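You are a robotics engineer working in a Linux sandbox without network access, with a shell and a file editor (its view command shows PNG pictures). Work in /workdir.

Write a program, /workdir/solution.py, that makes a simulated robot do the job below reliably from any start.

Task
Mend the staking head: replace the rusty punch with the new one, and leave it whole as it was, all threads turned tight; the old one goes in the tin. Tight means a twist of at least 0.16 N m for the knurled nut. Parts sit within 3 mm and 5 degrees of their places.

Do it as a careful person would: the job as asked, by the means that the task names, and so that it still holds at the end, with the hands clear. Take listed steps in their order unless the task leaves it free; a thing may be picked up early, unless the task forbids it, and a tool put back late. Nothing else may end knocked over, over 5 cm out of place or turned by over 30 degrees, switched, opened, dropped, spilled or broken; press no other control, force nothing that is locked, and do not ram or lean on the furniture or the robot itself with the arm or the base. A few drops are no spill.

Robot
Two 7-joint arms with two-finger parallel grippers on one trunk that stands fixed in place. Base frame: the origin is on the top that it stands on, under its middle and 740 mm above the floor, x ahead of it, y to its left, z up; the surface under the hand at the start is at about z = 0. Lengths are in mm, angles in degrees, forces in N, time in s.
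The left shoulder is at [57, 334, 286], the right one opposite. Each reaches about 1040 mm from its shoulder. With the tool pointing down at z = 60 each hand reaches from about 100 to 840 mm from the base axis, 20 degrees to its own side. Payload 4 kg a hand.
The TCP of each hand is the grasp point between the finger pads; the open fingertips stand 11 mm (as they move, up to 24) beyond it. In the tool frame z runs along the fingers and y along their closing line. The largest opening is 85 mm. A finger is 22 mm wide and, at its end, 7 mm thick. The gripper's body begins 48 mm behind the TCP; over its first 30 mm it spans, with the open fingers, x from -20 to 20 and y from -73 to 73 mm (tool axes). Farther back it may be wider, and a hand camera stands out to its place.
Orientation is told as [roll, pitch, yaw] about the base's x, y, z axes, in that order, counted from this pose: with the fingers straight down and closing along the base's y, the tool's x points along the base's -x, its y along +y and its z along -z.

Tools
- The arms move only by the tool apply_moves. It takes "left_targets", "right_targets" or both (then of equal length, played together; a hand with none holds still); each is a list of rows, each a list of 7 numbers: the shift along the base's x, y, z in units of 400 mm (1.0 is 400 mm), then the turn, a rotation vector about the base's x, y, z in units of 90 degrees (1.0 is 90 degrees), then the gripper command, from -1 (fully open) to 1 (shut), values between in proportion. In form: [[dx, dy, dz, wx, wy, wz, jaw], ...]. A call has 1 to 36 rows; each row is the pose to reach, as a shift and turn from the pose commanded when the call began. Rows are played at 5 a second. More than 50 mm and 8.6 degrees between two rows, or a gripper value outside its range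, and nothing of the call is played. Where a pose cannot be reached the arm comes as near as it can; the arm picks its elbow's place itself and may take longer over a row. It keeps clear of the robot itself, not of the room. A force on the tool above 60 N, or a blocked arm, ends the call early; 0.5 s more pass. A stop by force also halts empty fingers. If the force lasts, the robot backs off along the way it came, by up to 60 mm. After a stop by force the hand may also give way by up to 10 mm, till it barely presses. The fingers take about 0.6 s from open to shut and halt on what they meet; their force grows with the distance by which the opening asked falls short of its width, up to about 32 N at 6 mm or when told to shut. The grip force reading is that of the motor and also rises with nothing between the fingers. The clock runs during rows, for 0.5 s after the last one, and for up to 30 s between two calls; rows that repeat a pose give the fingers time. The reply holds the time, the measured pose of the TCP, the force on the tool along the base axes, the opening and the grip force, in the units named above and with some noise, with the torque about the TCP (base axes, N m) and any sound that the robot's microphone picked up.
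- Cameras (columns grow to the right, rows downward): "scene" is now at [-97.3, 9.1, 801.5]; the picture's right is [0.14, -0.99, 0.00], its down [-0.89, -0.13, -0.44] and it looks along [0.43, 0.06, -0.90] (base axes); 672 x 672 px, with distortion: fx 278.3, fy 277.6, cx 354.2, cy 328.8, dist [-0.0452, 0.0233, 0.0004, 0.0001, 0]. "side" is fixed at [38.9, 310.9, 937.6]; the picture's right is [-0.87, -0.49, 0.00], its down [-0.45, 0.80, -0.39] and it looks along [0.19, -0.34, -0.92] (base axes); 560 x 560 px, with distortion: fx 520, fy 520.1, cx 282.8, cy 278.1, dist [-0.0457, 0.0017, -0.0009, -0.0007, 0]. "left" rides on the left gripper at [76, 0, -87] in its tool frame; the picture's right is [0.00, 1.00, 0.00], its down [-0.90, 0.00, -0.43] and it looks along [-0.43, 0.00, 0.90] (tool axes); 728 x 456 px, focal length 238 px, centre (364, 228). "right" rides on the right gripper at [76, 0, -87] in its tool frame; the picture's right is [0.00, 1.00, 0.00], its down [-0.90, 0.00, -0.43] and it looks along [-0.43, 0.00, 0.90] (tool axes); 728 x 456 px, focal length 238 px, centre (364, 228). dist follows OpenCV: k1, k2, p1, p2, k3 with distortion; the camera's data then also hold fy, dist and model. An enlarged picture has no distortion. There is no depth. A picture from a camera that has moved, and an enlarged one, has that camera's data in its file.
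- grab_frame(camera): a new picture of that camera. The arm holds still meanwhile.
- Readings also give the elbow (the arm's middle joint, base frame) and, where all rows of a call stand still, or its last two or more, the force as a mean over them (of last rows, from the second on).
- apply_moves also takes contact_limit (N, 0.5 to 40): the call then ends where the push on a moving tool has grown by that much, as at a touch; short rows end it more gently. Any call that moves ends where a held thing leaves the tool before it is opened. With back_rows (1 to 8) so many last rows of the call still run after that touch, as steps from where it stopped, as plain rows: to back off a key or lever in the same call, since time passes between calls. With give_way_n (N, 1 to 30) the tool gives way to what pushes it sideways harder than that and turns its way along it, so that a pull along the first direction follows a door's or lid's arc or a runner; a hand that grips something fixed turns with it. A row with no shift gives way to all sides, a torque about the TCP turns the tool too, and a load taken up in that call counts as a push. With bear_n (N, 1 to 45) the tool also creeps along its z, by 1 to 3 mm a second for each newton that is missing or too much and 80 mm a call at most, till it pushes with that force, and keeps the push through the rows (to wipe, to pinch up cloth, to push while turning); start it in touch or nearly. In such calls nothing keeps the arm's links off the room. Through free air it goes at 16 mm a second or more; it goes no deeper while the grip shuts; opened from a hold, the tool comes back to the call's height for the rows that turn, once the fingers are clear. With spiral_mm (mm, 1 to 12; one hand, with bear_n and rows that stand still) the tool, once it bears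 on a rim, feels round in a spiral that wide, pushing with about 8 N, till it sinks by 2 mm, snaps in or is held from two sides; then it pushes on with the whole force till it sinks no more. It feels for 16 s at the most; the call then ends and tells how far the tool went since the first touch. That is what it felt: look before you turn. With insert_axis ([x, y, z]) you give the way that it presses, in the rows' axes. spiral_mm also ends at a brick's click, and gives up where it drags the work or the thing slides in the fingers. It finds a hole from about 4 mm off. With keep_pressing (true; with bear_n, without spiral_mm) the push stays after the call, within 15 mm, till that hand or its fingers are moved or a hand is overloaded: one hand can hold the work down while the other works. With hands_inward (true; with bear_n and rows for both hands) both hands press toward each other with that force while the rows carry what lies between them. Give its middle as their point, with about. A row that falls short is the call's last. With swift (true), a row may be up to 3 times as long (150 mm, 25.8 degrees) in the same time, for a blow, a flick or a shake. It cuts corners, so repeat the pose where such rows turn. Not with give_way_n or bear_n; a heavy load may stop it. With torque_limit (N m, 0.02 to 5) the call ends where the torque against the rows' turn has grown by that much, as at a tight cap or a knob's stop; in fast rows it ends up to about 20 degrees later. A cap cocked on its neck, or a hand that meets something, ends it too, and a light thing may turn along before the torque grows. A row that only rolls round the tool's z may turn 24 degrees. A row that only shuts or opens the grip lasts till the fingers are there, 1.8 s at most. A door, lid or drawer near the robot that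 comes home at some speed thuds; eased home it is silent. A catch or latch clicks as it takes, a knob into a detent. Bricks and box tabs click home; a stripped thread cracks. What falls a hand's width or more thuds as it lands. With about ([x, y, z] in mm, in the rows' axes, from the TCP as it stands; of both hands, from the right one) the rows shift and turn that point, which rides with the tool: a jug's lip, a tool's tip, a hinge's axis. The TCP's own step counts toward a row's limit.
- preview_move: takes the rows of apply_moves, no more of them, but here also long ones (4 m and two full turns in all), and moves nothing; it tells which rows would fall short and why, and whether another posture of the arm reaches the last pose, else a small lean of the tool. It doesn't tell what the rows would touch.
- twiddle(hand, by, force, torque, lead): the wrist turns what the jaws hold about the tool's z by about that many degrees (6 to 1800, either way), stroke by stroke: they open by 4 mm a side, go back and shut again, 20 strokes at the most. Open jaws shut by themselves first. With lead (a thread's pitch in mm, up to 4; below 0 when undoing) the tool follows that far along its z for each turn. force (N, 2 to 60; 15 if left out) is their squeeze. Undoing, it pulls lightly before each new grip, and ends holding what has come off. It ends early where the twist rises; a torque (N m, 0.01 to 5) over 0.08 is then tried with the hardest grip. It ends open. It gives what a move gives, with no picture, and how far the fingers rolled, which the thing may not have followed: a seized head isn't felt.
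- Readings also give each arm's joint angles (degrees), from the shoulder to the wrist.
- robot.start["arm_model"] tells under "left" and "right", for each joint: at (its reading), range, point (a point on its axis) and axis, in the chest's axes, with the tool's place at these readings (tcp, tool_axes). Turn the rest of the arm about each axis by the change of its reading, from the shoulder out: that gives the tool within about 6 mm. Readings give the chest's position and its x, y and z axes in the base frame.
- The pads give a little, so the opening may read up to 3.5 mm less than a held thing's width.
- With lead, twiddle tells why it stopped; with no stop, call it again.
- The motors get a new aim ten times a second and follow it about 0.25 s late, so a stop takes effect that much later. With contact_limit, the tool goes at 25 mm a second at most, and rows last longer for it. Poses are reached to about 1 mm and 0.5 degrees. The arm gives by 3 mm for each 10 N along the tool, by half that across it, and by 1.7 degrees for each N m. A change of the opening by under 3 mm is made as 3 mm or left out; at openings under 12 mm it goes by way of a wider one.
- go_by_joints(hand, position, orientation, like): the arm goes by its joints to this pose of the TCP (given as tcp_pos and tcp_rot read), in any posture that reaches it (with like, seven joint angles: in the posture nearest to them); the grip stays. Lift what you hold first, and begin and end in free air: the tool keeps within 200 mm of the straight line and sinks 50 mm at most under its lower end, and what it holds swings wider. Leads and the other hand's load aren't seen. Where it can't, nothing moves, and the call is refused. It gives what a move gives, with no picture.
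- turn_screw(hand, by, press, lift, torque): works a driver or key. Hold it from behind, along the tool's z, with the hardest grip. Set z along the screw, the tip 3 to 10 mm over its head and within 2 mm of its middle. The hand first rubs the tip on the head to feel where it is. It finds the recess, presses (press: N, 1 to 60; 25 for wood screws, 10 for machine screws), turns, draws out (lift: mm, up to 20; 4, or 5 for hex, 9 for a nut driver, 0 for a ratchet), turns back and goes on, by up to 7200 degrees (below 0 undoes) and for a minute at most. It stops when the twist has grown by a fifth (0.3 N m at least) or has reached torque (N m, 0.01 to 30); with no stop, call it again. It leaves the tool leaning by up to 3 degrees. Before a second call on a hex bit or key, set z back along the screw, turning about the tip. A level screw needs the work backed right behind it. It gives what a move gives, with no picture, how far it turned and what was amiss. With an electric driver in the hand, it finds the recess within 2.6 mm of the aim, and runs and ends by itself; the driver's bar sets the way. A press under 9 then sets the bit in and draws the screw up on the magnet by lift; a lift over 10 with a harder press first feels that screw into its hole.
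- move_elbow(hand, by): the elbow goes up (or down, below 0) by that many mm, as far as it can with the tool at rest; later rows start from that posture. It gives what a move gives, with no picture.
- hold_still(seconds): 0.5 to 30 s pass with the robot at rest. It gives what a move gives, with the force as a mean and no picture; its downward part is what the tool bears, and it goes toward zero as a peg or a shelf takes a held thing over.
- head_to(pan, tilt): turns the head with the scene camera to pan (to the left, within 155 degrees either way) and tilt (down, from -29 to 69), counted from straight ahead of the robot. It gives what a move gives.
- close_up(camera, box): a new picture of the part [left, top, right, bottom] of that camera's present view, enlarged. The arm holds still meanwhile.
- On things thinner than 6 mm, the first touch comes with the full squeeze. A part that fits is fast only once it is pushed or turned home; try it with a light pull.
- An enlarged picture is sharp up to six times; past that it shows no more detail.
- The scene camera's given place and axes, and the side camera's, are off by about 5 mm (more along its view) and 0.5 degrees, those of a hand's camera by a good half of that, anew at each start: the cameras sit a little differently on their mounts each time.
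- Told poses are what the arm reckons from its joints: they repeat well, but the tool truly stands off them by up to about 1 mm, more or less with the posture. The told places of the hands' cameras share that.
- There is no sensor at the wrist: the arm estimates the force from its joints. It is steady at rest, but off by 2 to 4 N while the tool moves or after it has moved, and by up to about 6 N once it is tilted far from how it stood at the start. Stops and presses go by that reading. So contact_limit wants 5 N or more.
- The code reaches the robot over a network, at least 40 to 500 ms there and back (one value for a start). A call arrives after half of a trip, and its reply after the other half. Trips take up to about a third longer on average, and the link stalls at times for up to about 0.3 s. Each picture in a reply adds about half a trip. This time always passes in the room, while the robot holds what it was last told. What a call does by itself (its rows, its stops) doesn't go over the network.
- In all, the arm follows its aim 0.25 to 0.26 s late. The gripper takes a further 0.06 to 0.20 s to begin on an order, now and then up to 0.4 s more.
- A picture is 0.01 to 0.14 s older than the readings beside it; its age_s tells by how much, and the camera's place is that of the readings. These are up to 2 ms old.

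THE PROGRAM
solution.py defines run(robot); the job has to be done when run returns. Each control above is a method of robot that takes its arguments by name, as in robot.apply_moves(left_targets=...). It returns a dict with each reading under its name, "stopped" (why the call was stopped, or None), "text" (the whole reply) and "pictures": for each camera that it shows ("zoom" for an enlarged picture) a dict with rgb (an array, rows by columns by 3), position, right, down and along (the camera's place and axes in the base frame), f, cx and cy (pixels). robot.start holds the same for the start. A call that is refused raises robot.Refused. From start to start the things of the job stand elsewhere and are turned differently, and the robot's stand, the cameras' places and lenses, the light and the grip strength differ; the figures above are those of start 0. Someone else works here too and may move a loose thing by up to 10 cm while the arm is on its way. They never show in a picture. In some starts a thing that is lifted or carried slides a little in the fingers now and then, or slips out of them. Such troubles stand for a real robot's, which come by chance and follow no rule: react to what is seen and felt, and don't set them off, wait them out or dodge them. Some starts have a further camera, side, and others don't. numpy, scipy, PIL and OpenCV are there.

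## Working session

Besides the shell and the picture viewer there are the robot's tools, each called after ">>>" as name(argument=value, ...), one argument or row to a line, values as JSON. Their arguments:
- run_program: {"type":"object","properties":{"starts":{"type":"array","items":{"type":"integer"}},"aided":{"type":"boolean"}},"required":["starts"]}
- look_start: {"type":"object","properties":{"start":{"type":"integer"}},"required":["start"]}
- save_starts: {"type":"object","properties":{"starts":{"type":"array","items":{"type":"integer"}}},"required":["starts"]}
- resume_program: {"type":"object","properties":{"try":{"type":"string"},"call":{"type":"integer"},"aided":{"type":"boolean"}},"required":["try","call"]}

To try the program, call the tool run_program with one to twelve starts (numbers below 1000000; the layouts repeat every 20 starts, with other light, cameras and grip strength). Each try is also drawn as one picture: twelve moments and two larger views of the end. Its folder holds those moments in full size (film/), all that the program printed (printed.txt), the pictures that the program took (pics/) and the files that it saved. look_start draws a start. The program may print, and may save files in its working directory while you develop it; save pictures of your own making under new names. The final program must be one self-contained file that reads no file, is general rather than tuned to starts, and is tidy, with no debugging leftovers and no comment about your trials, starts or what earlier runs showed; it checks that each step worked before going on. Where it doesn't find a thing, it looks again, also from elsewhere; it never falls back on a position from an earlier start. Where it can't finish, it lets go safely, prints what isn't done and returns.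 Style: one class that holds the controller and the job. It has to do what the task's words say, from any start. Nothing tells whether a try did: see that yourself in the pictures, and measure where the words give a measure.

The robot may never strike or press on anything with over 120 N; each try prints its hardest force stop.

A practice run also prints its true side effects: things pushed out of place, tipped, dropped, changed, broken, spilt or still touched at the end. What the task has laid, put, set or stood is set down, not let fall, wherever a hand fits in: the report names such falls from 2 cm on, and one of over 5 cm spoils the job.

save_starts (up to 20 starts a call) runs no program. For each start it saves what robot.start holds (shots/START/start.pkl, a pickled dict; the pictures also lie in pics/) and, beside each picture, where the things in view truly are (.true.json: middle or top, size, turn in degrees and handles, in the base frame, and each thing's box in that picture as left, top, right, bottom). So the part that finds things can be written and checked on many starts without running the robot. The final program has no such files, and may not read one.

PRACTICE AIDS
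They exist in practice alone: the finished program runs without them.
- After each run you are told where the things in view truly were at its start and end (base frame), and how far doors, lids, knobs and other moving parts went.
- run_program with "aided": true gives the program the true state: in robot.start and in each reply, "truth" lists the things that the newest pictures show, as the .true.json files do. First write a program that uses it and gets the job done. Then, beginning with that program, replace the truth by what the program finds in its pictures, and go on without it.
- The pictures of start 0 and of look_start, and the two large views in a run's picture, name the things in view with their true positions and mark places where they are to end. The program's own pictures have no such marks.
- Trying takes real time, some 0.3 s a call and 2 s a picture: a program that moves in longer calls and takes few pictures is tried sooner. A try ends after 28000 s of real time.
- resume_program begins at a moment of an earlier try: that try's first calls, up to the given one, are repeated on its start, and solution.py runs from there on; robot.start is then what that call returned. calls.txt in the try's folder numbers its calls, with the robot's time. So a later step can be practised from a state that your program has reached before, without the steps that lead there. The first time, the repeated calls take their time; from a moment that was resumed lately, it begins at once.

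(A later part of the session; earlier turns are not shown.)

>>> run_program(
  starts=[3,5,6,8,9,10,12,13,14,15,16,18],
  aided=true,
)

```text
start 3: the program ran to its end; ended at 529 s after 242 calls; force stops 0; side effects: none; picture: runs/020_start3/film.png
truly, at the start (base frame, mm): staking head middle [230.0, 73.0, 52.0], turned 100.0 degrees; new punch middle [173.0, 243.0, 30.0], turned 88.0 degrees; guard cap middle [230.0, 73.0, 108.0], turned 100.0 degrees; tin top [130.0, -184.0, 4.0], turned 91.0 degrees; tin middle [130.0, -184.0, 13.0], turned 91.0 degrees; punch block middle [181.0, 243.0, 8.0], turned 88.0 degrees
truly, at the end (base frame, mm): staking head middle [230.0, 73.0, 52.0], turned 100.0 degrees; new punch middle [230.0, 73.0, 118.0], turned 88.0 degrees; guard cap middle [230.0, 73.0, 108.0], turned 131.0 degrees; rusty punch middle [133.0, -182.0, 28.0], turned 140.0 degrees; tin top [130.0, -184.0, 4.0], turned 91.0 degrees
search guard cap 206
The staking head is mended.

start 5: the program ran to its end; ended at 584 s after 226 calls; force stops 0; side effects: none; picture: runs/020_start5/film.png
truly, at the start (base frame, mm): staking head middle [173.0, 0.0, 52.0], turned 66.0 degrees; new punch middle [74.0, 192.0, 30.0], turned 100.0 degrees; guard cap middle [173.0, 0.0, 108.0], turned 66.0 degrees; tin top [19.0, -173.0, 4.0], turned 109.0 degrees; punch block middle [82.0, 194.0, 8.0], turned 100.0 degrees
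truly, at the end (base frame, mm): staking head middle [172.0, 0.0, 52.0], turned 67.0 degrees; new punch middle [172.0, 0.0, 118.0], turned -133.0 degrees; guard cap middle [172.0, 0.0, 108.0], turned 77.0 degrees; rusty punch middle [22.0, -171.0, 28.0], turned 0.0 degrees; tin top [19.0, -173.0, 4.0], turned 109.0 degrees
The staking head is mended.

start 6: the program ran to its end; ended at 386 s after 188 calls; force stops 0; side effects: none; picture: runs/020_start6/film.png
truly, at the start (base frame, mm): staking head middle [267.0, -14.0, 52.0], turned -96.0 degrees; new punch middle [204.0, -170.0, 30.0], turned -72.0 degrees; guard cap middle [267.0, -14.0, 108.0], turned -96.0 degrees; tin top [204.0, 229.0, 4.0], turned -97.0 degrees; staking head leaflet middle [545.0, 48.0, 133.0], turned -99.0 degrees; black air hose middle [493.0, -345.0, 4.0]; tin middle [204.0, 229.0, 13.0], turned -97.0 degrees; punch block middle [196.0, -172.0, 8.0], turned -72.0 degrees
truly, at the end (base frame, mm): staking head middle [267.0, -14.0, 52.0], turned -96.0 degrees; new punch middle [267.0, -14.0, 118.0], turned -57.0 degrees; brass collar middle [63.0, 57.0, 6.0], turned -73.0 degrees; knurled nut middle [300.0, -150.0, 18.0], turned -105.0 degrees; guard cap middle [330.0, 111.0, 42.0], turned -96.0 degrees; rusty punch middle [206.0, 230.0, 28.0], turned -157.0 degrees; tin top [204.0, 229.0, 4.0], turned -97.0 degrees; black hose plug middle [471.0, -457.0, 7.0], turned 0.0 degrees; blue hose plug middle [471.0, 502.0, 7.0], turned 180.0 degrees; black hose plug middle [515.0, -457.0, 7.0], turned 0.0 degrees; blue hose plug middle [515.0, 502.0, 7.0], turned -180.0 degrees; blue air hose middle [493.0, 391.0, 4.0]; black air hose middle [493.0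, -345.0, 4.0]; black hose plug middle [557.0, -457.0, 7.0], turned 0.0 degrees; blue hose plug middle [557.0, 502.0, 7.0], turned -180.0 degrees
slid knurled nut 73
slid rusty punch 108
search brass collar 158
Trying to fit the brass collar: neither hand gets there.
Trying to fit the brass collar: neither hand gets there.
Trying to fit the brass collar: neither hand gets there.
Trying to fit the brass collar: neither hand gets there.
Trying to fit the brass collar: neither hand gets there.
Not done: fit the brass collar; fit the knurled nut; fit the guard cap; take the hands away

start 8: the program ran to its end; ended at 266 s after 124 calls; force stops 0; side effects: none; picture: runs/020_start8/film.png
truly, at the start (base frame, mm): staking head middle [271.0, -3.0, 52.0], turned -128.0 degrees; new punch middle [172.0, -180.0, 30.0], turned -108.0 degrees; guard cap middle [271.0, -3.0, 108.0], turned -128.0 degrees; tin top [166.0, 189.0, 4.0], turned -80.0 degrees; staking head leaflet middle [489.0, -8.0, 133.0], turned -94.0 degrees; blue air hose middle [443.0, 341.0, 4.0]; black air hose middle [443.0, -395.0, 4.0]; tin middle [166.0, 189.0, 13.0], turned -80.0 degrees; blue hose plug middle [421.0, 452.0, 7.0], turned 180.0 degrees; blue hose plug middle [465.0, 452.0, 7.0], turned -180.0 degrees
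truly, at the end (base frame, mm): staking head middle [271.0, -3.0, 52.0], turned -128.0 degrees; new punch middle [172.0, -180.0, 30.0], turned -108.0 degrees; brass collar middle [303.0, -151.0, 6.0], turned -24.0 degrees; knurled nut middle [301.0, 190.0, 18.0], turned -137.0 degrees; guard cap middle [151.0, 51.0, 42.0], turned -127.0 degrees; rusty punch middle [188.0, 104.0, 5.0], turned -111.0 degrees; tin top [166.0, 189.0, 4.0], turned -80.0 degrees; blue hose plug middle [421.0, 452.0, 7.0], turned 180.0 degrees; black hose plug middle [421.0, -507.0, 7.0], turned 0.0 degrees; blue hose plug middle [465.0, 452.0, 7.0], turned -180.0 degrees; black hose plug middle [465.0, -507.0, 7.0], turned 0.0 degrees; black air hose middle [443.0, -395.0, 4.0]; blue hose plug middle [507.0, 452.0, 7.0], turned -180.0 degrees; black hose plug middle [507.0, -507.0, 7.0], turned 0.0 degrees; blue air hose middle [443.0, 341.0, 4.0]
Trying to put the rusty punch in the tin: the rusty punch left the fingers.
search rusty punch 110
Trying to put the rusty punch in the tin: neither hand gets there.
Trying to put the rusty punch in the tin: neither hand gets there.
Trying to put the rusty punch in the tin: neither hand gets there.
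Trying to put the rusty punch in the tin: neither hand gets there.
Not done: put the rusty punch in the tin; fit the new punch; fit the brass collar; fit the knurled nut; fit the guard cap; take the hands away

start 9: the program ran to its end; ended at 602 s after 284 calls; force stops 0; side effects: none; picture: runs/020_start9/film.png
truly, at the start (base frame, mm): staking head middle [158.0, -65.0, 52.0], turned -83.0 degrees; new punch middle [115.0, -219.0, 30.0], turned -90.0 degrees; guard cap middle [158.0, -65.0, 108.0], turned -83.0 degrees; tin top [96.0, 170.0, 4.0], turned -63.0 degrees; staking head leaflet middle [426.0, -32.0, 133.0], turned -82.0 degrees; black air hose middle [393.0, -395.0, 4.0]; black hose plug middle [415.0, -507.0, 7.0], turned 0.0 degrees; black hose plug middle [371.0, -507.0, 7.0], turned 0.0 degrees; black hose plug middle [457.0, -507.0, 7.0], turned 0.0 degrees
truly, at the end (base frame, mm): staking head middle [158.0, -65.0, 52.0], turned -83.0 degrees; new punch middle [158.0, -65.0, 118.0], turned 160.0 degrees; guard cap middle [158.0, -65.0, 108.0], turned -93.0 degrees; rusty punch middle [98.0, 172.0, 28.0], turned -119.0 degrees; tin top [96.0, 170.0, 4.0], turned -63.0 degrees; blue hose plug middle [371.0, 452.0, 7.0], turned 180.0 degrees; black hose plug middle [373.0, -514.0, 7.0], turned 0.0 degrees; blue hose plug middle [415.0, 452.0, 7.0], turned -180.0 degrees; black hose plug middle [415.0, -508.0, 7.0], turned -2.0 degrees; blue hose plug middle [457.0, 452.0, 7.0], turned -180.0 degrees; black hose plug middle [457.0, -507.0, 7.0], turned 0.0 degrees; black air hose middle [393.0, -399.0, 4.0]; blue air hose middle [393.0, 341.0, 4.0]
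Trying to fit the brass collar: the fingers do not get round the brass collar.
The staking head is mended.

start 10: the program ran to its end; ended at 605 s after 222 calls; force stops 0; side effects: none; picture: runs/020_start10/film.png
truly, at the start (base frame, mm): staking head middle [168.0, -67.0, 52.0], turned -56.0 degrees; new punch middle [159.0, -241.0, 30.0], turned -106.0 degrees; guard cap middle [168.0, -67.0, 108.0], turned -56.0 degrees; tin top [186.0, 139.0, 4.0], turned -77.0 degrees; staking head leaflet middle [478.0, -114.0, 133.0], turned -82.0 degrees; blue air hose middle [443.0, 291.0, 4.0]; black air hose middle [443.0, -445.0, 4.0]; punch block middle [151.0, -239.0, 8.0], turned -106.0 degrees
truly, at the end (base frame, mm): staking head middle [168.0, -67.0, 52.0], turned -55.0 degrees; new punch middle [168.0, -67.0, 118.0], turned 159.0 degrees; guard cap middle [168.0, -67.0, 108.0], turned 133.0 degrees; rusty punch middle [187.0, 141.0, 28.0], turned -111.0 degrees; tin top [186.0, 139.0, 4.0], turned -77.0 degrees; blue hose plug middle [421.0, 402.0, 7.0], turned 180.0 degrees; black air hose middle [443.0, -445.0, 4.0]; black hose plug middle [421.0, -557.0, 7.0], turned 0.0 degrees; blue hose plug middle [465.0, 402.0, 7.0], turned -180.0 degrees; black hose plug middle [465.0, -557.0, 7.0], turned 0.0 degrees; blue hose plug middle [507.0, 402.0, 7.0], turned -180.0 degrees; black hose plug middle [507.0, -557.0, 7.0], turned 0.0 degrees; blue air hose middle [443.0, 291.0, 4.0]
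The staking head is mended.

start 12: the program ran to its end; ended at 600 s after 223 calls; force stops 0; side effects: none; picture: runs/020_start12/film.png
truly, at the start (base frame, mm): staking head middle [292.0, 16.0, 52.0], turned -99.0 degrees; new punch middle [184.0, -174.0, 30.0], turned -111.0 degrees; guard cap middle [292.0, 16.0, 108.0], turned -99.0 degrees; tin top [190.0, 240.0, 4.0], turned -100.0 degrees; staking head leaflet middle [540.0, 0.0, 133.0], turned -82.0 degrees; blue air hose middle [493.0, 390.0, 4.0]; blue hose plug middle [471.0, 502.0, 7.0], turned 180.0 degrees; blue hose plug middle [515.0, 502.0, 7.0], turned -180.0 degrees; blue hose plug middle [557.0, 502.0, 7.0], turned -180.0 degrees; punch block middle [177.0, -172.0, 8.0], turned -111.0 degrees; tin middle [190.0, 240.0, 13.0], turned -100.0 degrees; black air hose middle [493.0, -345.0, 4.0]
truly, at the end (base frame, mm): staking head middle [292.0, 16.0, 52.0], turned -99.0 degrees; new punch middle [292.0, 16.0, 118.0], turned -80.0 degrees; guard cap middle [292.0, 16.0, 108.0], turned -119.0 degrees; rusty punch middle [191.0, 243.0, 28.0], turned -160.0 degrees; tin top [190.0, 240.0, 4.0], turned -100.0 degrees; black hose plug middle [471.0, -457.0, 7.0], turned 0.0 degrees; blue hose plug middle [471.0, 502.0, 7.0], turned 180.0 degrees; black hose plug middle [515.0, -457.0, 7.0], turned 0.0 degrees; blue hose plug middle [515.0, 502.0, 7.0], turned -180.0 degrees; blue air hose middle [493.0, 390.0, 4.0]; black air hose middle [493.0, -345.0, 4.0]; black hose plug middle [557.0, -457.0, 7.0], turned 0.0 degrees; blue hose plug middle [557.0, 502.0, 7.0], turned -180.0 degrees
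The staking head is mended.

start 13: the program ran to its end; ended at 509 s after 222 calls; force stops 0; side effects: none; picture: runs/020_start13/film.png
truly, at the start (base frame, mm): staking head middle [304.0, -54.0, 52.0], turned -79.0 degrees; new punch middle [201.0, -253.0, 30.0], turned -107.0 degrees; guard cap middle [304.0, -54.0, 108.0], turned -79.0 degrees; tin top [232.0, 143.0, 4.0], turned -99.0 degrees; staking head leaflet middle [529.0, -45.0, 133.0], turned -84.0 degrees; tin middle [232.0, 143.0, 13.0], turned -99.0 degrees; punch block middle [194.0, -251.0, 8.0], turned -107.0 degrees; black air hose middle [493.0, -445.0, 4.0]; blue air hose middle [493.0, 290.0, 4.0]
truly, at the end (base frame, mm): staking head middle [304.0, -54.0, 52.0], turned -79.0 degrees; new punch middle [305.0, -54.0, 118.0], turned -92.0 degrees; guard cap middle [304.0, -54.0, 108.0], turned -84.0 degrees; rusty punch middle [232.0, 146.0, 28.0], turned -124.0 degrees; tin top [232.0, 143.0, 4.0], turned -99.0 degrees; blue hose plug middle [471.0, 402.0, 7.0], turned 180.0 degrees; black hose plug middle [471.0, -557.0, 7.0], turned 0.0 degrees; black air hose middle [493.0, -445.0, 4.0]; blue hose plug middle [515.0, 402.0, 7.0], turned -180.0 degrees; black hose plug middle [515.0, -557.0, 7.0], turned 0.0 degrees; blue hose plug middle [557.0, 402.0, 7.0], turned -180.0 degrees; black hose plug middle [557.0, -557.0, 7.0], turned 0.0 degrees; blue air hose middle [493.0, 290.0, 4.0]
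The staking head is mended.

start 14: the program ran to its end; ended at 590 s after 210 calls; force stops 0; side effects: none; picture: runs/020_start14/film.png
truly, at the start (base frame, mm): staking head middle [265.0, 37.0, 52.0], turned -36.0 degrees; new punch middle [206.0, -130.0, 30.0], turned -58.0 degrees; guard cap middle [265.0, 37.0, 108.0], turned -36.0 degrees; tin top [181.0, 294.0, 4.0], turned -89.0 degrees; staking head leaflet middle [531.0, 81.0, 133.0], turned -86.0 degrees; punch block middle [199.0, -135.0, 8.0], turned -58.0 degrees; tin middle [181.0, 294.0, 13.0], turned -89.0 degrees; blue air hose middle [493.0, 441.0, 4.0]; black air hose middle [493.0, -295.0, 4.0]
truly, at the end (base frame, mm): staking head middle [265.0, 36.0, 52.0], turned -36.0 degrees; new punch middle [265.0, 36.0, 118.0], turned -163.0 degrees; guard cap middle [265.0, 36.0, 108.0], turned -32.0 degrees; rusty punch middle [187.0, 298.0, 28.0], turned -80.0 degrees; tin top [181.0, 294.0, 4.0], turned -89.0 degrees; black hose plug middle [471.0, -407.0, 7.0], turned 0.0 degrees; blue hose plug middle [471.0, 552.0, 7.0], turned 180.0 degrees; blue air hose middle [493.0, 441.0, 4.0]; black hose plug middle [515.0, -407.0, 7.0], turned 0.0 degrees; blue hose plug middle [515.0, 552.0, 7.0], turned -180.0 degrees; black hose plug middle [557.0, -407.0, 7.0], turned 0.0 degrees; blue hose plug middle [557.0, 552.0, 7.0], turned -180.0 degrees; black air hose middle [493.0, -295.0, 4.0]
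slid rusty punch 108
The staking head is mended.

start 15: the program ran to its end; ended at 529 s after 225 calls; force stops 0; side effects: none; picture: runs/020_start15/film.png
truly, at the start (base frame, mm): staking head middle [241.0, -3.0, 52.0], turned 87.0 degrees; new punch middle [123.0, 201.0, 30.0], turned 120.0 degrees; guard cap middle [241.0, -3.0, 108.0], turned 87.0 degrees; tin top [125.0, -190.0, 4.0], turned 93.0 degrees
truly, at the end (base frame, mm): staking head middle [241.0, -3.0, 52.0], turned 87.0 degrees; new punch middle [241.0, -3.0, 118.0], turned -165.0 degrees; brass collar middle [241.0, -3.0, 124.0], turned 71.0 degrees; guard cap middle [241.0, -3.0, 108.0], turned 72.0 degrees; rusty punch middle [126.0, -188.0, 28.0], turned 146.0 degrees; tin top [125.0, -190.0, 4.0], turned 93.0 degrees
The staking head is mended.

start 16: the program ran to its end; ended at 555 s after 208 calls; force stops 0; side effects: none; picture: runs/020_start16/film.png
truly, at the start (base frame, mm): staking head middle [141.0, 111.0, 52.0], turned -50.0 degrees; new punch middle [206.0, -41.0, 30.0], turned -83.0 degrees; guard cap middle [141.0, 111.0, 108.0], turned -50.0 degrees; tin top [188.0, 322.0, 4.0], turned -94.0 degrees; staking head leaflet middle [513.0, 129.0, 133.0], turned -87.0 degrees; punch block middle [198.0, -42.0, 8.0], turned -83.0 degrees; blue air hose middle [493.0, 491.0, 4.0]; blue hose plug middle [471.0, 602.0, 7.0], turned 180.0 degrees; blue hose plug middle [515.0, 602.0, 7.0], turned -180.0 degrees; black air hose middle [493.0, -245.0, 4.0]; blue hose plug middle [557.0, 602.0, 7.0], turned -180.0 degrees; tin middle [188.0, 322.0, 13.0], turned -94.0 degrees
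truly, at the end (base frame, mm): staking head middle [141.0, 111.0, 52.0], turned -50.0 degrees; new punch middle [141.0, 112.0, 118.0], turned -62.0 degrees; guard cap middle [141.0, 111.0, 108.0], turned -43.0 degrees; rusty punch middle [193.0, 325.0, 28.0], turned -105.0 degrees; tin top [188.0, 322.0, 4.0], turned -94.0 degrees; blue air hose middle [493.0, 491.0, 4.0]; black hose plug middle [471.0, -357.0, 7.0], turned 0.0 degrees; blue hose plug middle [471.0, 602.0, 7.0], turned 180.0 degrees; black hose plug middle [515.0, -357.0, 7.0], turned 0.0 degrees; blue hose plug middle [515.0, 602.0, 7.0], turned -180.0 degrees; black hose plug middle [557.0, -357.0, 7.0], turned 0.0 degrees; blue hose plug middle [557.0, 602.0, 7.0], turned -180.0 degrees; tin middle [188.0, 322.0, 13.0], turned -94.0 degrees
slid rusty punch 106
slid brass collar 147
The staking head is mended.

start 18: the program ran to its end; ended at 595 s after 242 calls; force stops 0; side effects: none; picture: runs/020_start18/film.png
truly, at the start (base frame, mm): staking head middle [287.0, -96.0, 52.0], turned -56.0 degrees; new punch middle [178.0, -251.0, 30.0], turned -112.0 degrees; guard cap middle [287.0, -96.0, 108.0], turned -56.0 degrees; tin top [200.0, 142.0, 4.0], turned -102.0 degrees; staking head leaflet middle [524.0, -84.0, 133.0], turned -95.0 degrees; black air hose middle [493.0, -445.0, 4.0]; black hose plug middle [471.0, -557.0, 7.0], turned 0.0 degrees; black hose plug middle [515.0, -557.0, 7.0], turned 0.0 degrees; black hose plug middle [557.0, -557.0, 7.0], turned 0.0 degrees; punch block middle [170.0, -248.0, 8.0], turned -112.0 degrees
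truly, at the end (base frame, mm): staking head middle [287.0, -96.0, 52.0], turned -56.0 degrees; new punch middle [287.0, -96.0, 118.0], turned -157.0 degrees; guard cap middle [287.0, -96.0, 108.0], turned -11.0 degrees; rusty punch middle [201.0, 145.0, 28.0], turned -101.0 degrees; tin top [200.0, 142.0, 4.0], turned -102.0 degrees; blue hose plug middle [471.0, 402.0, 7.0], turned 180.0 degrees; black hose plug middle [471.0, -557.0, 7.0], turned 0.0 degrees; black air hose middle [493.0, -445.0, 4.0]; blue hose plug middle [515.0, 402.0, 7.0], turned -180.0 degrees; black hose plug middle [515.0, -557.0, 7.0], turned 0.0 degrees; blue hose plug middle [557.0, 402.0, 7.0], turned -180.0 degrees; black hose plug middle [557.0, -557.0, 7.0], turned 0.0 degrees; blue air hose middle [493.0, 291.0, 4.0]
search knurled nut 178
The staking head is mended.
```

```bash
cd /workdir && ls runs | tail -30 && wc -l dev/core.py && sed -n 1,420p dev/core.py
```

```text
007_start1
007_start2
007_start4
008_start2
009_start2
010_start4
011_start4
012_start4
013_start4
014_start4
015_start4
016_start4
017_start4
018_start0
018_start1
018_start11
018_start2
019_start7
020_start10
020_start12
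020_start13
020_start14
020_start15
020_start16
020_start18
020_start3
020_start5
020_start6
020_start8
020_start9
1304 dev/core.py
"""Mend the staking head: swap its rusty punch for the new one and put it together again.

The head camera gives the layout of the bench. The hand cameras place each part by fitting the
edges of its profile to an enlarged picture. Lengths are in mm, angles in degrees, forces in N.

A pose is (middle of a part's base, 3 x 3 axes whose z runs up the part).
A stance is [x, y, z, yaw, pitch] of a tool; a pitch above 0 raises its camera.
"""
from types import SimpleNamespace as Record

import cv2
import numpy as np
from scipy.spatial.transform import Rotation

UP = np.array([0.0, 0.0, 1.0])
LEVEL = np.eye(3)

# The hand, in its tool frame.
TOOL_DOWN = np.diag([-1.0, 1.0, -1.0])
WIDE_OPEN = 85.0
WRIST = 310.0
PAD = Record(half=10.95, length=37.45, rubber=1.62, thick=6.7, corner=4.9)
CAMERA_AT = np.array([76.4, 0.0, -86.9])
CAMERA_AXES = np.array([[0, 1, 0], [-0.9026, 0, -0.4305], [-0.4305, 0, 0.9026]])
PITCH_RANGE = (-36, 66)
CLEAR_HEIGHT = 165.0

# Profiles of the round things: (height, radius, whether that ring is a sharp edge).
SHAPES = {name: Record(outer=np.array(outer, float), bore=np.array(bore, float)) for name, outer, bore in (
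    ('cap', [(0, 22.55, 1), (82, 22.55, 1), (84, 20.5, 1)], [(0, 20, 1), (80, 20, 0)]),
    ('nut', [(0, 14.4, 1), (8, 14.5, 0), (8, 15, 0), (33, 15, 0), (33, 14.5, 0), (35, 14.5, 1), (36, 13.5, 1)],
     [(0, 11.3, 1), (1.3, 10, 1), (33, 10, 0), (33, 3.85, 0), (36, 3.85, 1)]),
    ('collar', [(0, 7.2, 1), (0.7, 7.9, 1), (10.3, 7.9, 1), (11, 7.2, 1)],
     [(0, 3.5, 1), (1, 2.85, 1), (10, 2.85, 1), (11, 3.5, 1)]),
    ('punch', [(0, 4.7, 1), (0.4, 5, 1), (24, 5, 1), (24, 2.45, 1), (37, 2.5, 0), (39.5, 1.1, 0), (47, 1.1, 1),
               (48, 0.4, 0)], [(0, 0, 0)]),
    ('holder', [(66, 18.85, 1), (73, 18.85, 1), (75, 17.4, 1), (75, 6, 0), (82, 6, 0), (82, 9.75, 1),
                (102.8, 9.75, 1), (104, 8.75, 1)], [(94, 5.2, 0), (102.5, 5.2, 1), (104, 6.1, 1)]))}

# seat: height of the base on the head; rest: the same before it is screwed down; push: force that seats it;
# grip, side_grip: how far the pads stay from the base of the standing and of the lying part.
CAP, NUT, COLLAR, OLD, NEW = 'guard cap', 'knurled nut', 'brass collar', 'rusty punch', 'new punch'
PARTS = {
    CAP: Record(shape='cap', length=84, radius=22.5, seat=66, rest=66, push=20, grip=42, side_grip=30,
                opening=70, colour='yellow'),
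    NUT: Record(shape='nut', length=36, radius=15, seat=97, rest=102, push=7, grip=2, side_grip=3,
                opening=50, colour='dark'),
    COLLAR: Record(shape='collar', length=11, radius=7.9, seat=118, rest=118, push=7, grip=1.6, side_grip=-2,
                   opening=32, colour='brass'),
    OLD: Record(shape='punch', length=48, radius=5, seat=94, rest=94, push=8, grip=13, side_grip=5,
                opening=28, colour='orange'),
    NEW: Record(shape='punch', length=48, radius=5, seat=94, rest=94, push=8, grip=13, side_grip=5,
                opening=28, colour='grey')}
PLATE_TOP, BODY_TOP, HOLDER_TOP = 10.0, 66.0, 104.0
BLOCK_TOP, BLOCK_FLOOR, TIN_TOP, TIN_FLOOR = 16.0, 6.0, 25.0, 4.0
THREAD_LEAD, NUT_TORQUE, STROKE = 1.5, 0.3, 100.0

# Ranges of hue, saturation and brightness; the brightness is relative to that of the bench.
COLOURS = {'bench': ((58, 45, 0.3), (96, 255, 9)), 'yellow': ((18, 115, 0.4), (31, 255, 9)),
           'brass': ((14, 90, 0.25), (36, 255, 9)), 'orange': ((3, 95, 0.3), (15, 255, 9)),
           'white': ((0, 0, 1.25), (180, 75, 9)), 'grey': ((0, 0, 0.6), (180, 60, 9)),
           'dark': ((0, 0, 0), (180, 255, 0.55)), 'slate': ((0, 0, 0.1), (180, 110, 1.15))}

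# The map of the bench: the x and y of each cell.
CELL = 2.0
MAP = np.stack(np.meshgrid(np.arange(-120, 600, CELL), np.arange(-520, 520, CELL), indexing='ij'), -1)

EDGE_BINS = 12
FIT_OK = 0.5
ATTEMPTS = 5


class Mender:
    """The controller and the job. A step that fails raises RuntimeError and is begun anew."""

    def __init__(self, robot):
        self.robot = robot
        self.readings = robot.start
        self.lenses = robot.start['pictures']
        chest = np.array(robot.start['chest position'], float)
        self.shoulders = {hand: chest + [*robot.start['arm_model'][hand]['point'][0][:2], 0]
                          for hand in ('left', 'right')}
        self.hand = 'right'
        self.parked = set()
        self.openings = dict.fromkeys(self.shoulders, WIDE_OPEN)
        self.mounts = {}
        self.held = None
        self.stack = [OLD, COLLAR, NUT, CAP]
        self.places = {}
        self.head = self.head_yaw = self.tin = self.block = None
        self.first_view = self.free = self.leaflet = None
        self.scene_error = np.zeros(2)

    # ------------------------------------------------------------------ the job

    def run(self):
        steps = [('find the head, the tin and the new punch', self.find_layout, ())]
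        steps += [(f'take off the {part}', self.take_off, (part,)) for part in (CAP, NUT, COLLAR)]
        steps += [(f'put the {OLD} in the tin', self.scrap, ())]
        steps += [(f'fit the {part}', self.put_on, (part,)) for part in (NEW, COLLAR, NUT, CAP)]
        steps += [('take the hands away', self.park_both, ())]
        for index, (title, step, arguments) in enumerate(steps):
            if not self.attempt(title, step, arguments):
                print('Not done:', '; '.join(entry[0] for entry in steps[index:]))
                self.attempt('take the hands away', self.park_both, ())
                return
        print('The staking head is mended.')

    def attempt(self, title, step, arguments):
        for count in range(ATTEMPTS):
            try:
                if count and self.first_view:
                    self.survey()
                step(*arguments)
                return True
            except RuntimeError as trouble:
                print(f'Trying to {title}: {trouble}.')
                self.let_go()
        return False

    def let_go(self):
        """Leave the hand empty and above everything."""
        try:
            if self.held:
                self.set_down(self.held.part)
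        except RuntimeError as trouble:
            print(f'Setting down: {trouble}.')
        try:
            if self.held:
                self.lower(self.stance() * [1, 1, 0, 1, 1], 6)
                self.release()
            self.rise()
        except RuntimeError as trouble:
            print(f'Letting go: {trouble}.')
            self.held = None

    def take_off(self, part):
        self.pick(part)
        self.set_down(part)

    def scrap(self):
        if self.in_tin(self.locate(OLD)):
            return
        self.pick(OLD)
        for _ in range(4):
            aim = self.tin.at
            stances = self.stances_over(aim, TIN_FLOOR, self.resting_pitch(self.held.pose)[0])
            hover = self.go_best([(self.rate(self.hand, stance, OLD), stance) for stance in stances], 60)
            self.find_tin_from_hand()
            if np.linalg.norm(self.tin.at - aim) < 15:
                break
        else:
            raise RuntimeError('the tin does not stay under the hand')
        self.stand_on(OLD, self.tin.at, TIN_FLOOR, hover[3])
        self.find_tin_from_hand()
        if not self.in_tin(self.locate(OLD)):
            raise RuntimeError('the punch is not in the tin')

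    def put_on(self, part):
        for _ in range(5):
            self.pick(part)
            pitch, turns = self.resting_pitch(self.held.pose)
            if turns == 0 and -15 < pitch < 40:
                break
            self.set_down(part)
        else:
            raise RuntimeError('it cannot be gripped upright')
        self.insert(part)
        if part == NUT:
            self.tighten()
        self.look_from_above(self.head + UP * 120, on_head=True)
        pose = self.see_on_head(part)
        if pose is None or abs(pose[0][2] - self.head[2] - PARTS[part].seat) > 2.6:
            self.forget(part)
            raise RuntimeError('it does not sit in its place')

    # ------------------------------------------------------------------ handling parts

    def pick(self, part):
        """Grip a part wherever it is and lift it clear."""
        spec = PARTS[part]
        for _ in range(5):
            pose = self.locate(part)
            hover = self.reach_for(part, pose)
            seen = self.see_on_head(part, 16) if part in self.stack else self.see_loose(part, pose, 22)
            if seen is None:
                self.forget(part)
                continue
            self.places[part] = seen
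            grip = self.grip_stance(part, seen, self.yaw_across(seen, hover[3]), hover[4])
            if seen[1][:, 2] @ pose[1][:, 2] < 0.8 or self.clearance(grip, part, spec.opening) < 1:
                continue
            self.move([np.r_[grip[:2], hover[2], grip[3:]]])
            arrived = self.lower(grip, 8)
            seen = seen if part in self.stack else self.see_loose(part, seen, 4)
            if arrived and seen is not None:
                break
            self.rise()
            if seen is None:
                self.forget(part)
        else:
            raise RuntimeError(f'the fingers do not get round the {part}')
        origin, axes = self.tool()
        at = (seen[0] - origin) @ axes * [1, 0, 1]
        grasp = Record(part=part, pose=(at, self.axes_along(seen[1][:, 2] @ axes * [1, 0, 1])))
        on_head = part in self.stack
        if on_head and part == NUT:
            self.unscrew(seen[0][2])
        else:
            self.fingers(0)
        if abs(self.width() - 2 * spec.radius + 0.5) > 2.5:
            raise RuntimeError(f'the fingers closed to {self.width():.1f} mm, not on the {part}')
        self.forget(part)
        self.held = grasp
        now = self.stance()
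        lift = max(self.stack_top() + 8 - self.lowest(now), 15) if on_head else 15
        if self.move([self.raised(now, lift)], step=4, contact_limit=25):
            self.release()
            raise RuntimeError(f'the {part} does not come free')

    def reach_for(self, part, pose):
        """Bring the better hand over the best grip on a part."""
        spec, axis = PARTS[part], pose[1][:, 2]
        if abs(axis[2]) > 0.7:
            yaws = range(0, 360, 15)
            pitches = (0, 20, 32) if axis[2] > 0 else (0, 60, -30)
        else:
            yaws = np.degrees(np.arctan2(axis[1], axis[0])) + np.array([0, 180])
            pitches = (0, 20, 60, -30)
        options = {hand: [] for hand in self.shoulders}
        for yaw in yaws:
            for pitch in (0,) if part == NUT and part in self.stack else pitches:
                stance = self.grip_stance(part, pose, yaw, pitch)
                in_tool = (None, self.frame(stance).T @ pose[1])
                regrips = 0 if part == OLD else self.resting_pitch(in_tool)[1]
                for hand, entries in options.items():
                    onward = self.tin.at if part == OLD else self.head[:2]
                    cost = self.rate(hand, stance, part, spec.opening) + 200 * regrips
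                    entries.append((cost + self.strain(hand, np.r_[onward, 60, 0, 0]) / 2, stance))
        top = self.prism_of(part, pose).top
        return self.go_with_best_hand(options, top + 50 - self.lowest(stance), spec.opening)

    def set_down(self, part):
        """Put the held part on a free spot, as near to upright as the grip allows."""
        pitch, turns = self.resting_pitch(self.held.pose)
        options = []
        for price, spot in self.spots():
            for stance in self.stances_over(spot, 0, pitch):
                cost = price + self.rate(self.hand, stance, part, PARTS[part].opening)
                if turns == 1:
                    cost += self.cost_to_stand_up(part, self.held_pose(stance))
                options.append((cost, stance))
        hover = self.go_best(options, 25)
        self.stand_on(part, self.middle(part, self.held_pose(hover))[:2], 0, hover[3])

    def cost_to_stand_up(self, part, pose):
        yaw = np.degrees(np.arctan2(pose[1][1, 2], pose[1][0, 2]))
        return min(self.rate(hand, self.grip_stance(part, pose, yaw + turn, pitch), part, PARTS[part].opening)
                   for hand in self.shoulders for turn, pitch in ((0, 60), (180, -30)))

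    def stand_on(self, part, spot, ground, yaw):
        """Lower the held part till it touches, let it go and see how it stays."""
        self.check_hold()
        goal = self.stances_over(spot, ground, self.resting_pitch(self.held.pose)[0], [yaw])[0]
        self.move([self.raised(goal, 20)])
        self.lower(self.raised(goal, -8), 6, slack=13)
        if self.stance()[2] > goal[2] + 6:
            self.rise()
            self.free[np.linalg.norm(MAP - spot, axis=2) < 40] = 0
            raise RuntimeError(f'something is under the {part}')
        pose = self.settled(part, self.held_pose(self.stance()), ground)
        self.release()
        self.move([self.raised(self.stance(), self.prism_of(part, pose).top + 50 - self.lowest(self.stance()))])
        self.places[part] = self.see_loose(part, pose, 8)

    def insert(self, part):
        """Line the held part up with the head, push it home and let it go."""
        spec = PARTS[part]
        for attempt in range(3):
            pitch = self.resting_pitch(self.held.pose)[0]
            options = [(self.rate(self.hand, stance, part, spec.opening, on_head=True), stance)
                       for stance in self.stances_over(self.head[:2], spec.rest, pitch)]
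            aim = self.go_best(options, self.stack_top() + 22 - spec.rest, back=32)
            self.check_hold()
            if not self.find_axis(self.view_of_head(), 8):
                raise RuntimeError('the head is not seen from the hand')
            pitch, turns = self.resting_pitch(self.held.pose)
            if turns:
                raise RuntimeError(f'the {part} has turned in the fingers')
            home = self.stances_over(self.head[:2], self.head[2] + spec.rest, pitch, [aim[3]])[0]
            above = self.raised(home, self.stack_top() + 6 - spec.rest)
            self.move([np.r_[home[:2], aim[2], home[3:]], above], step=10)
            if self.check_hold():
                continue
            self.lower(self.raised(home, -8), spec.push, slack=10.5)
            if self.stance()[2] > home[2] + 4.5 and attempt:
                self.stay(bear_n=spec.push, spiral_mm=4, insert_axis=[0, 0, -1])
            if self.stance()[2] < home[2] + 4.5:
                self.release()
                self.stack.append(part)
                self.places[part] = (self.head + UP * spec.seat, LEVEL)
                return
            self.move([np.r_[self.stance()[:2], aim[2], home[3:]]], step=4)
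        raise RuntimeError(f'the {part} does not go in')

    def unscrew(self, height):
        """Undo the nut that sits at a height and end holding it; the last turns go with a light pull."""
        spec, yaw = PARTS[NUT], self.stance()[3]
        if height - self.head[2] < spec.rest - 2:
            reply = self.call('twiddle', hand=self.hand, by=-720, force=30, torque=0.5, lead=-THREAD_LEAD)
            if self.width() < 2 * spec.radius + 2:
                self.openings[self.hand] = 0
                return
            if reply['stopped']:
                raise RuntimeError(f'the nut does not turn ({reply["stopped"]})')
        grip = self.grip_stance(NUT, (self.head + UP * spec.rest, LEVEL), yaw - STROKE / 2, 0)
        stalls = 0
        for _ in range(14):
            self.fingers(2 * spec.radius + 14)
            self.move([self.stance() + [0, 0, 0, self.turn_toward(grip) / 2, 0], grip])
            self.fingers(0)
            stalls += self.move([self.stance() + [0, 0, 1.5, STROKE, 0]], torque_limit=0.42)
            if not self.move([self.raised(self.stance(), 8)], step=0.6, contact_limit=6):
                return
            if stalls == 3:
                break
        raise RuntimeError('the nut does not come off')

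    def tighten(self):
        """Screw the nut down till the twist rises, and rises again at once in a new grip."""
        spec = PARTS[NUT]
        self.move([self.grip_stance(NUT, (self.head + UP * spec.rest, LEVEL), self.stance()[3], 0)], step=5)
        for _ in range(6):
            reply = self.call('twiddle', hand=self.hand, by=1800, force=20, torque=NUT_TORQUE, lead=THREAD_LEAD)
            if reply['stopped'] and 'rose to the torque' not in reply['stopped']:
                break
            if reply['stopped'] and float(reply['fingers rolled']) < 45:
                self.fingers(spec.opening)
                return
        self.fingers(spec.opening)
        raise RuntimeError(f'the nut is not tight ({reply["stopped"] or "it keeps turning"})')

    def release(self):
        part, self.held = self.held.part, None
        self.fingers(PARTS[part].opening)

    def forget(self, part):
        """A part is no longer where it was known to be."""
        self.places[part] = None
        if part in self.stack:
            self.stack.remove(part)

    def locate(self, part):
        if part in self.stack:
            return self.places.get(part) or (self.head + UP * PARTS[part].seat, LEVEL)
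        if self.places.get(part) is None:
            self.places[part] = self.search(part)
        return self.places[part]

    def in_tin(self, pose):
        return self.distance(self.tin, self.middle(OLD, pose)[:2]) < -5 and pose[0][2] < TIN_TOP + 30

    # ------------------------------------------------------------------ geometry of grips

    @staticmethod
    def frame(stance):
        return Rotation.from_euler('yz', [stance[4], stance[3]], degrees=True).as_matrix() @ TOOL_DOWN

    @staticmethod
    def raised(stance, by):
        return stance + [0, 0, by, 0, 0]

    @staticmethod
    def wrap(angle):
        return (angle + 180) % 360 - 180

    @staticmethod
    def axes_along(axis):
        z = axis / np.linalg.norm(axis)
        x = np.cross(LEVEL[np.abs(z).argmin()], z)
        x /= np.linalg.norm(x)
        return np.column_stack([x, np.cross(z, x), z])

    @staticmethod
    def tip(width):
        """How far the fingertips stand beyond the TCP: they swing on 57.5 mm links."""
        return -33.3 + np.sqrt(57.5 ** 2 - (width / 2 - 5.6) ** 2)

    @staticmethod
    def middle(part, pose):
        return pose[0] + pose[1][:, 2] * PARTS[part].length / 2

    @staticmethod
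    def resting_pitch(in_tool):
        """The pitch to set a held part down with, and how many quarter turns that leaves it from upright."""
        axis = in_tool[1][:, 2]
        upright = np.degrees(np.arctan2(axis[0], -axis[2]))
        for quarters in (0, 1, -1, 2):
            pitch = Mender.wrap(upright + 90 * quarters)
            if PITCH_RANGE[0] <= pitch <= PITCH_RANGE[1]:
                return pitch, abs(quarters)

    def pad_reach(self, axes, width, direction):
        """How far the pads stand out from the TCP in a direction."""
        along = direction @ axes
        return ((PAD.half - PAD.corner) * abs(along[0]) + (self.tip(width) - PAD.corner) * along[2] + PAD.corner)

    def grip_stance(self, part, pose, yaw, pitch):
        spec, axis = PARTS[part], pose[1][:, 2]
        axes = self.frame([0, 0, 0, yaw, pitch])
        depth = self.pad_reach(axes, 2 * spec.radius, -UP)
        if abs(axis[2]) > 0.7:
            corner = np.clip(-pitch / 30, -1, 1) * (PAD.half - PAD.corner)
            offset = axes @ [corner, 0, self.tip(2 * spec.radius) - PAD.corner]
            middle = self.middle(part, pose)
            return np.r_[middle[:2] - offset[:2], middle[2] - spec.length / 2 + spec.grip + depth, yaw, pitch]
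        at = pose[0] + axis * (spec.side_grip + self.pad_reach(axes, 2 * spec.radius, -axis))
        return np.r_[at[:2], at[2] - spec.radius + max(1.5, spec.radius - 12) + depth, yaw, pitch]

    def yaw_across(self, pose, yaw):
```

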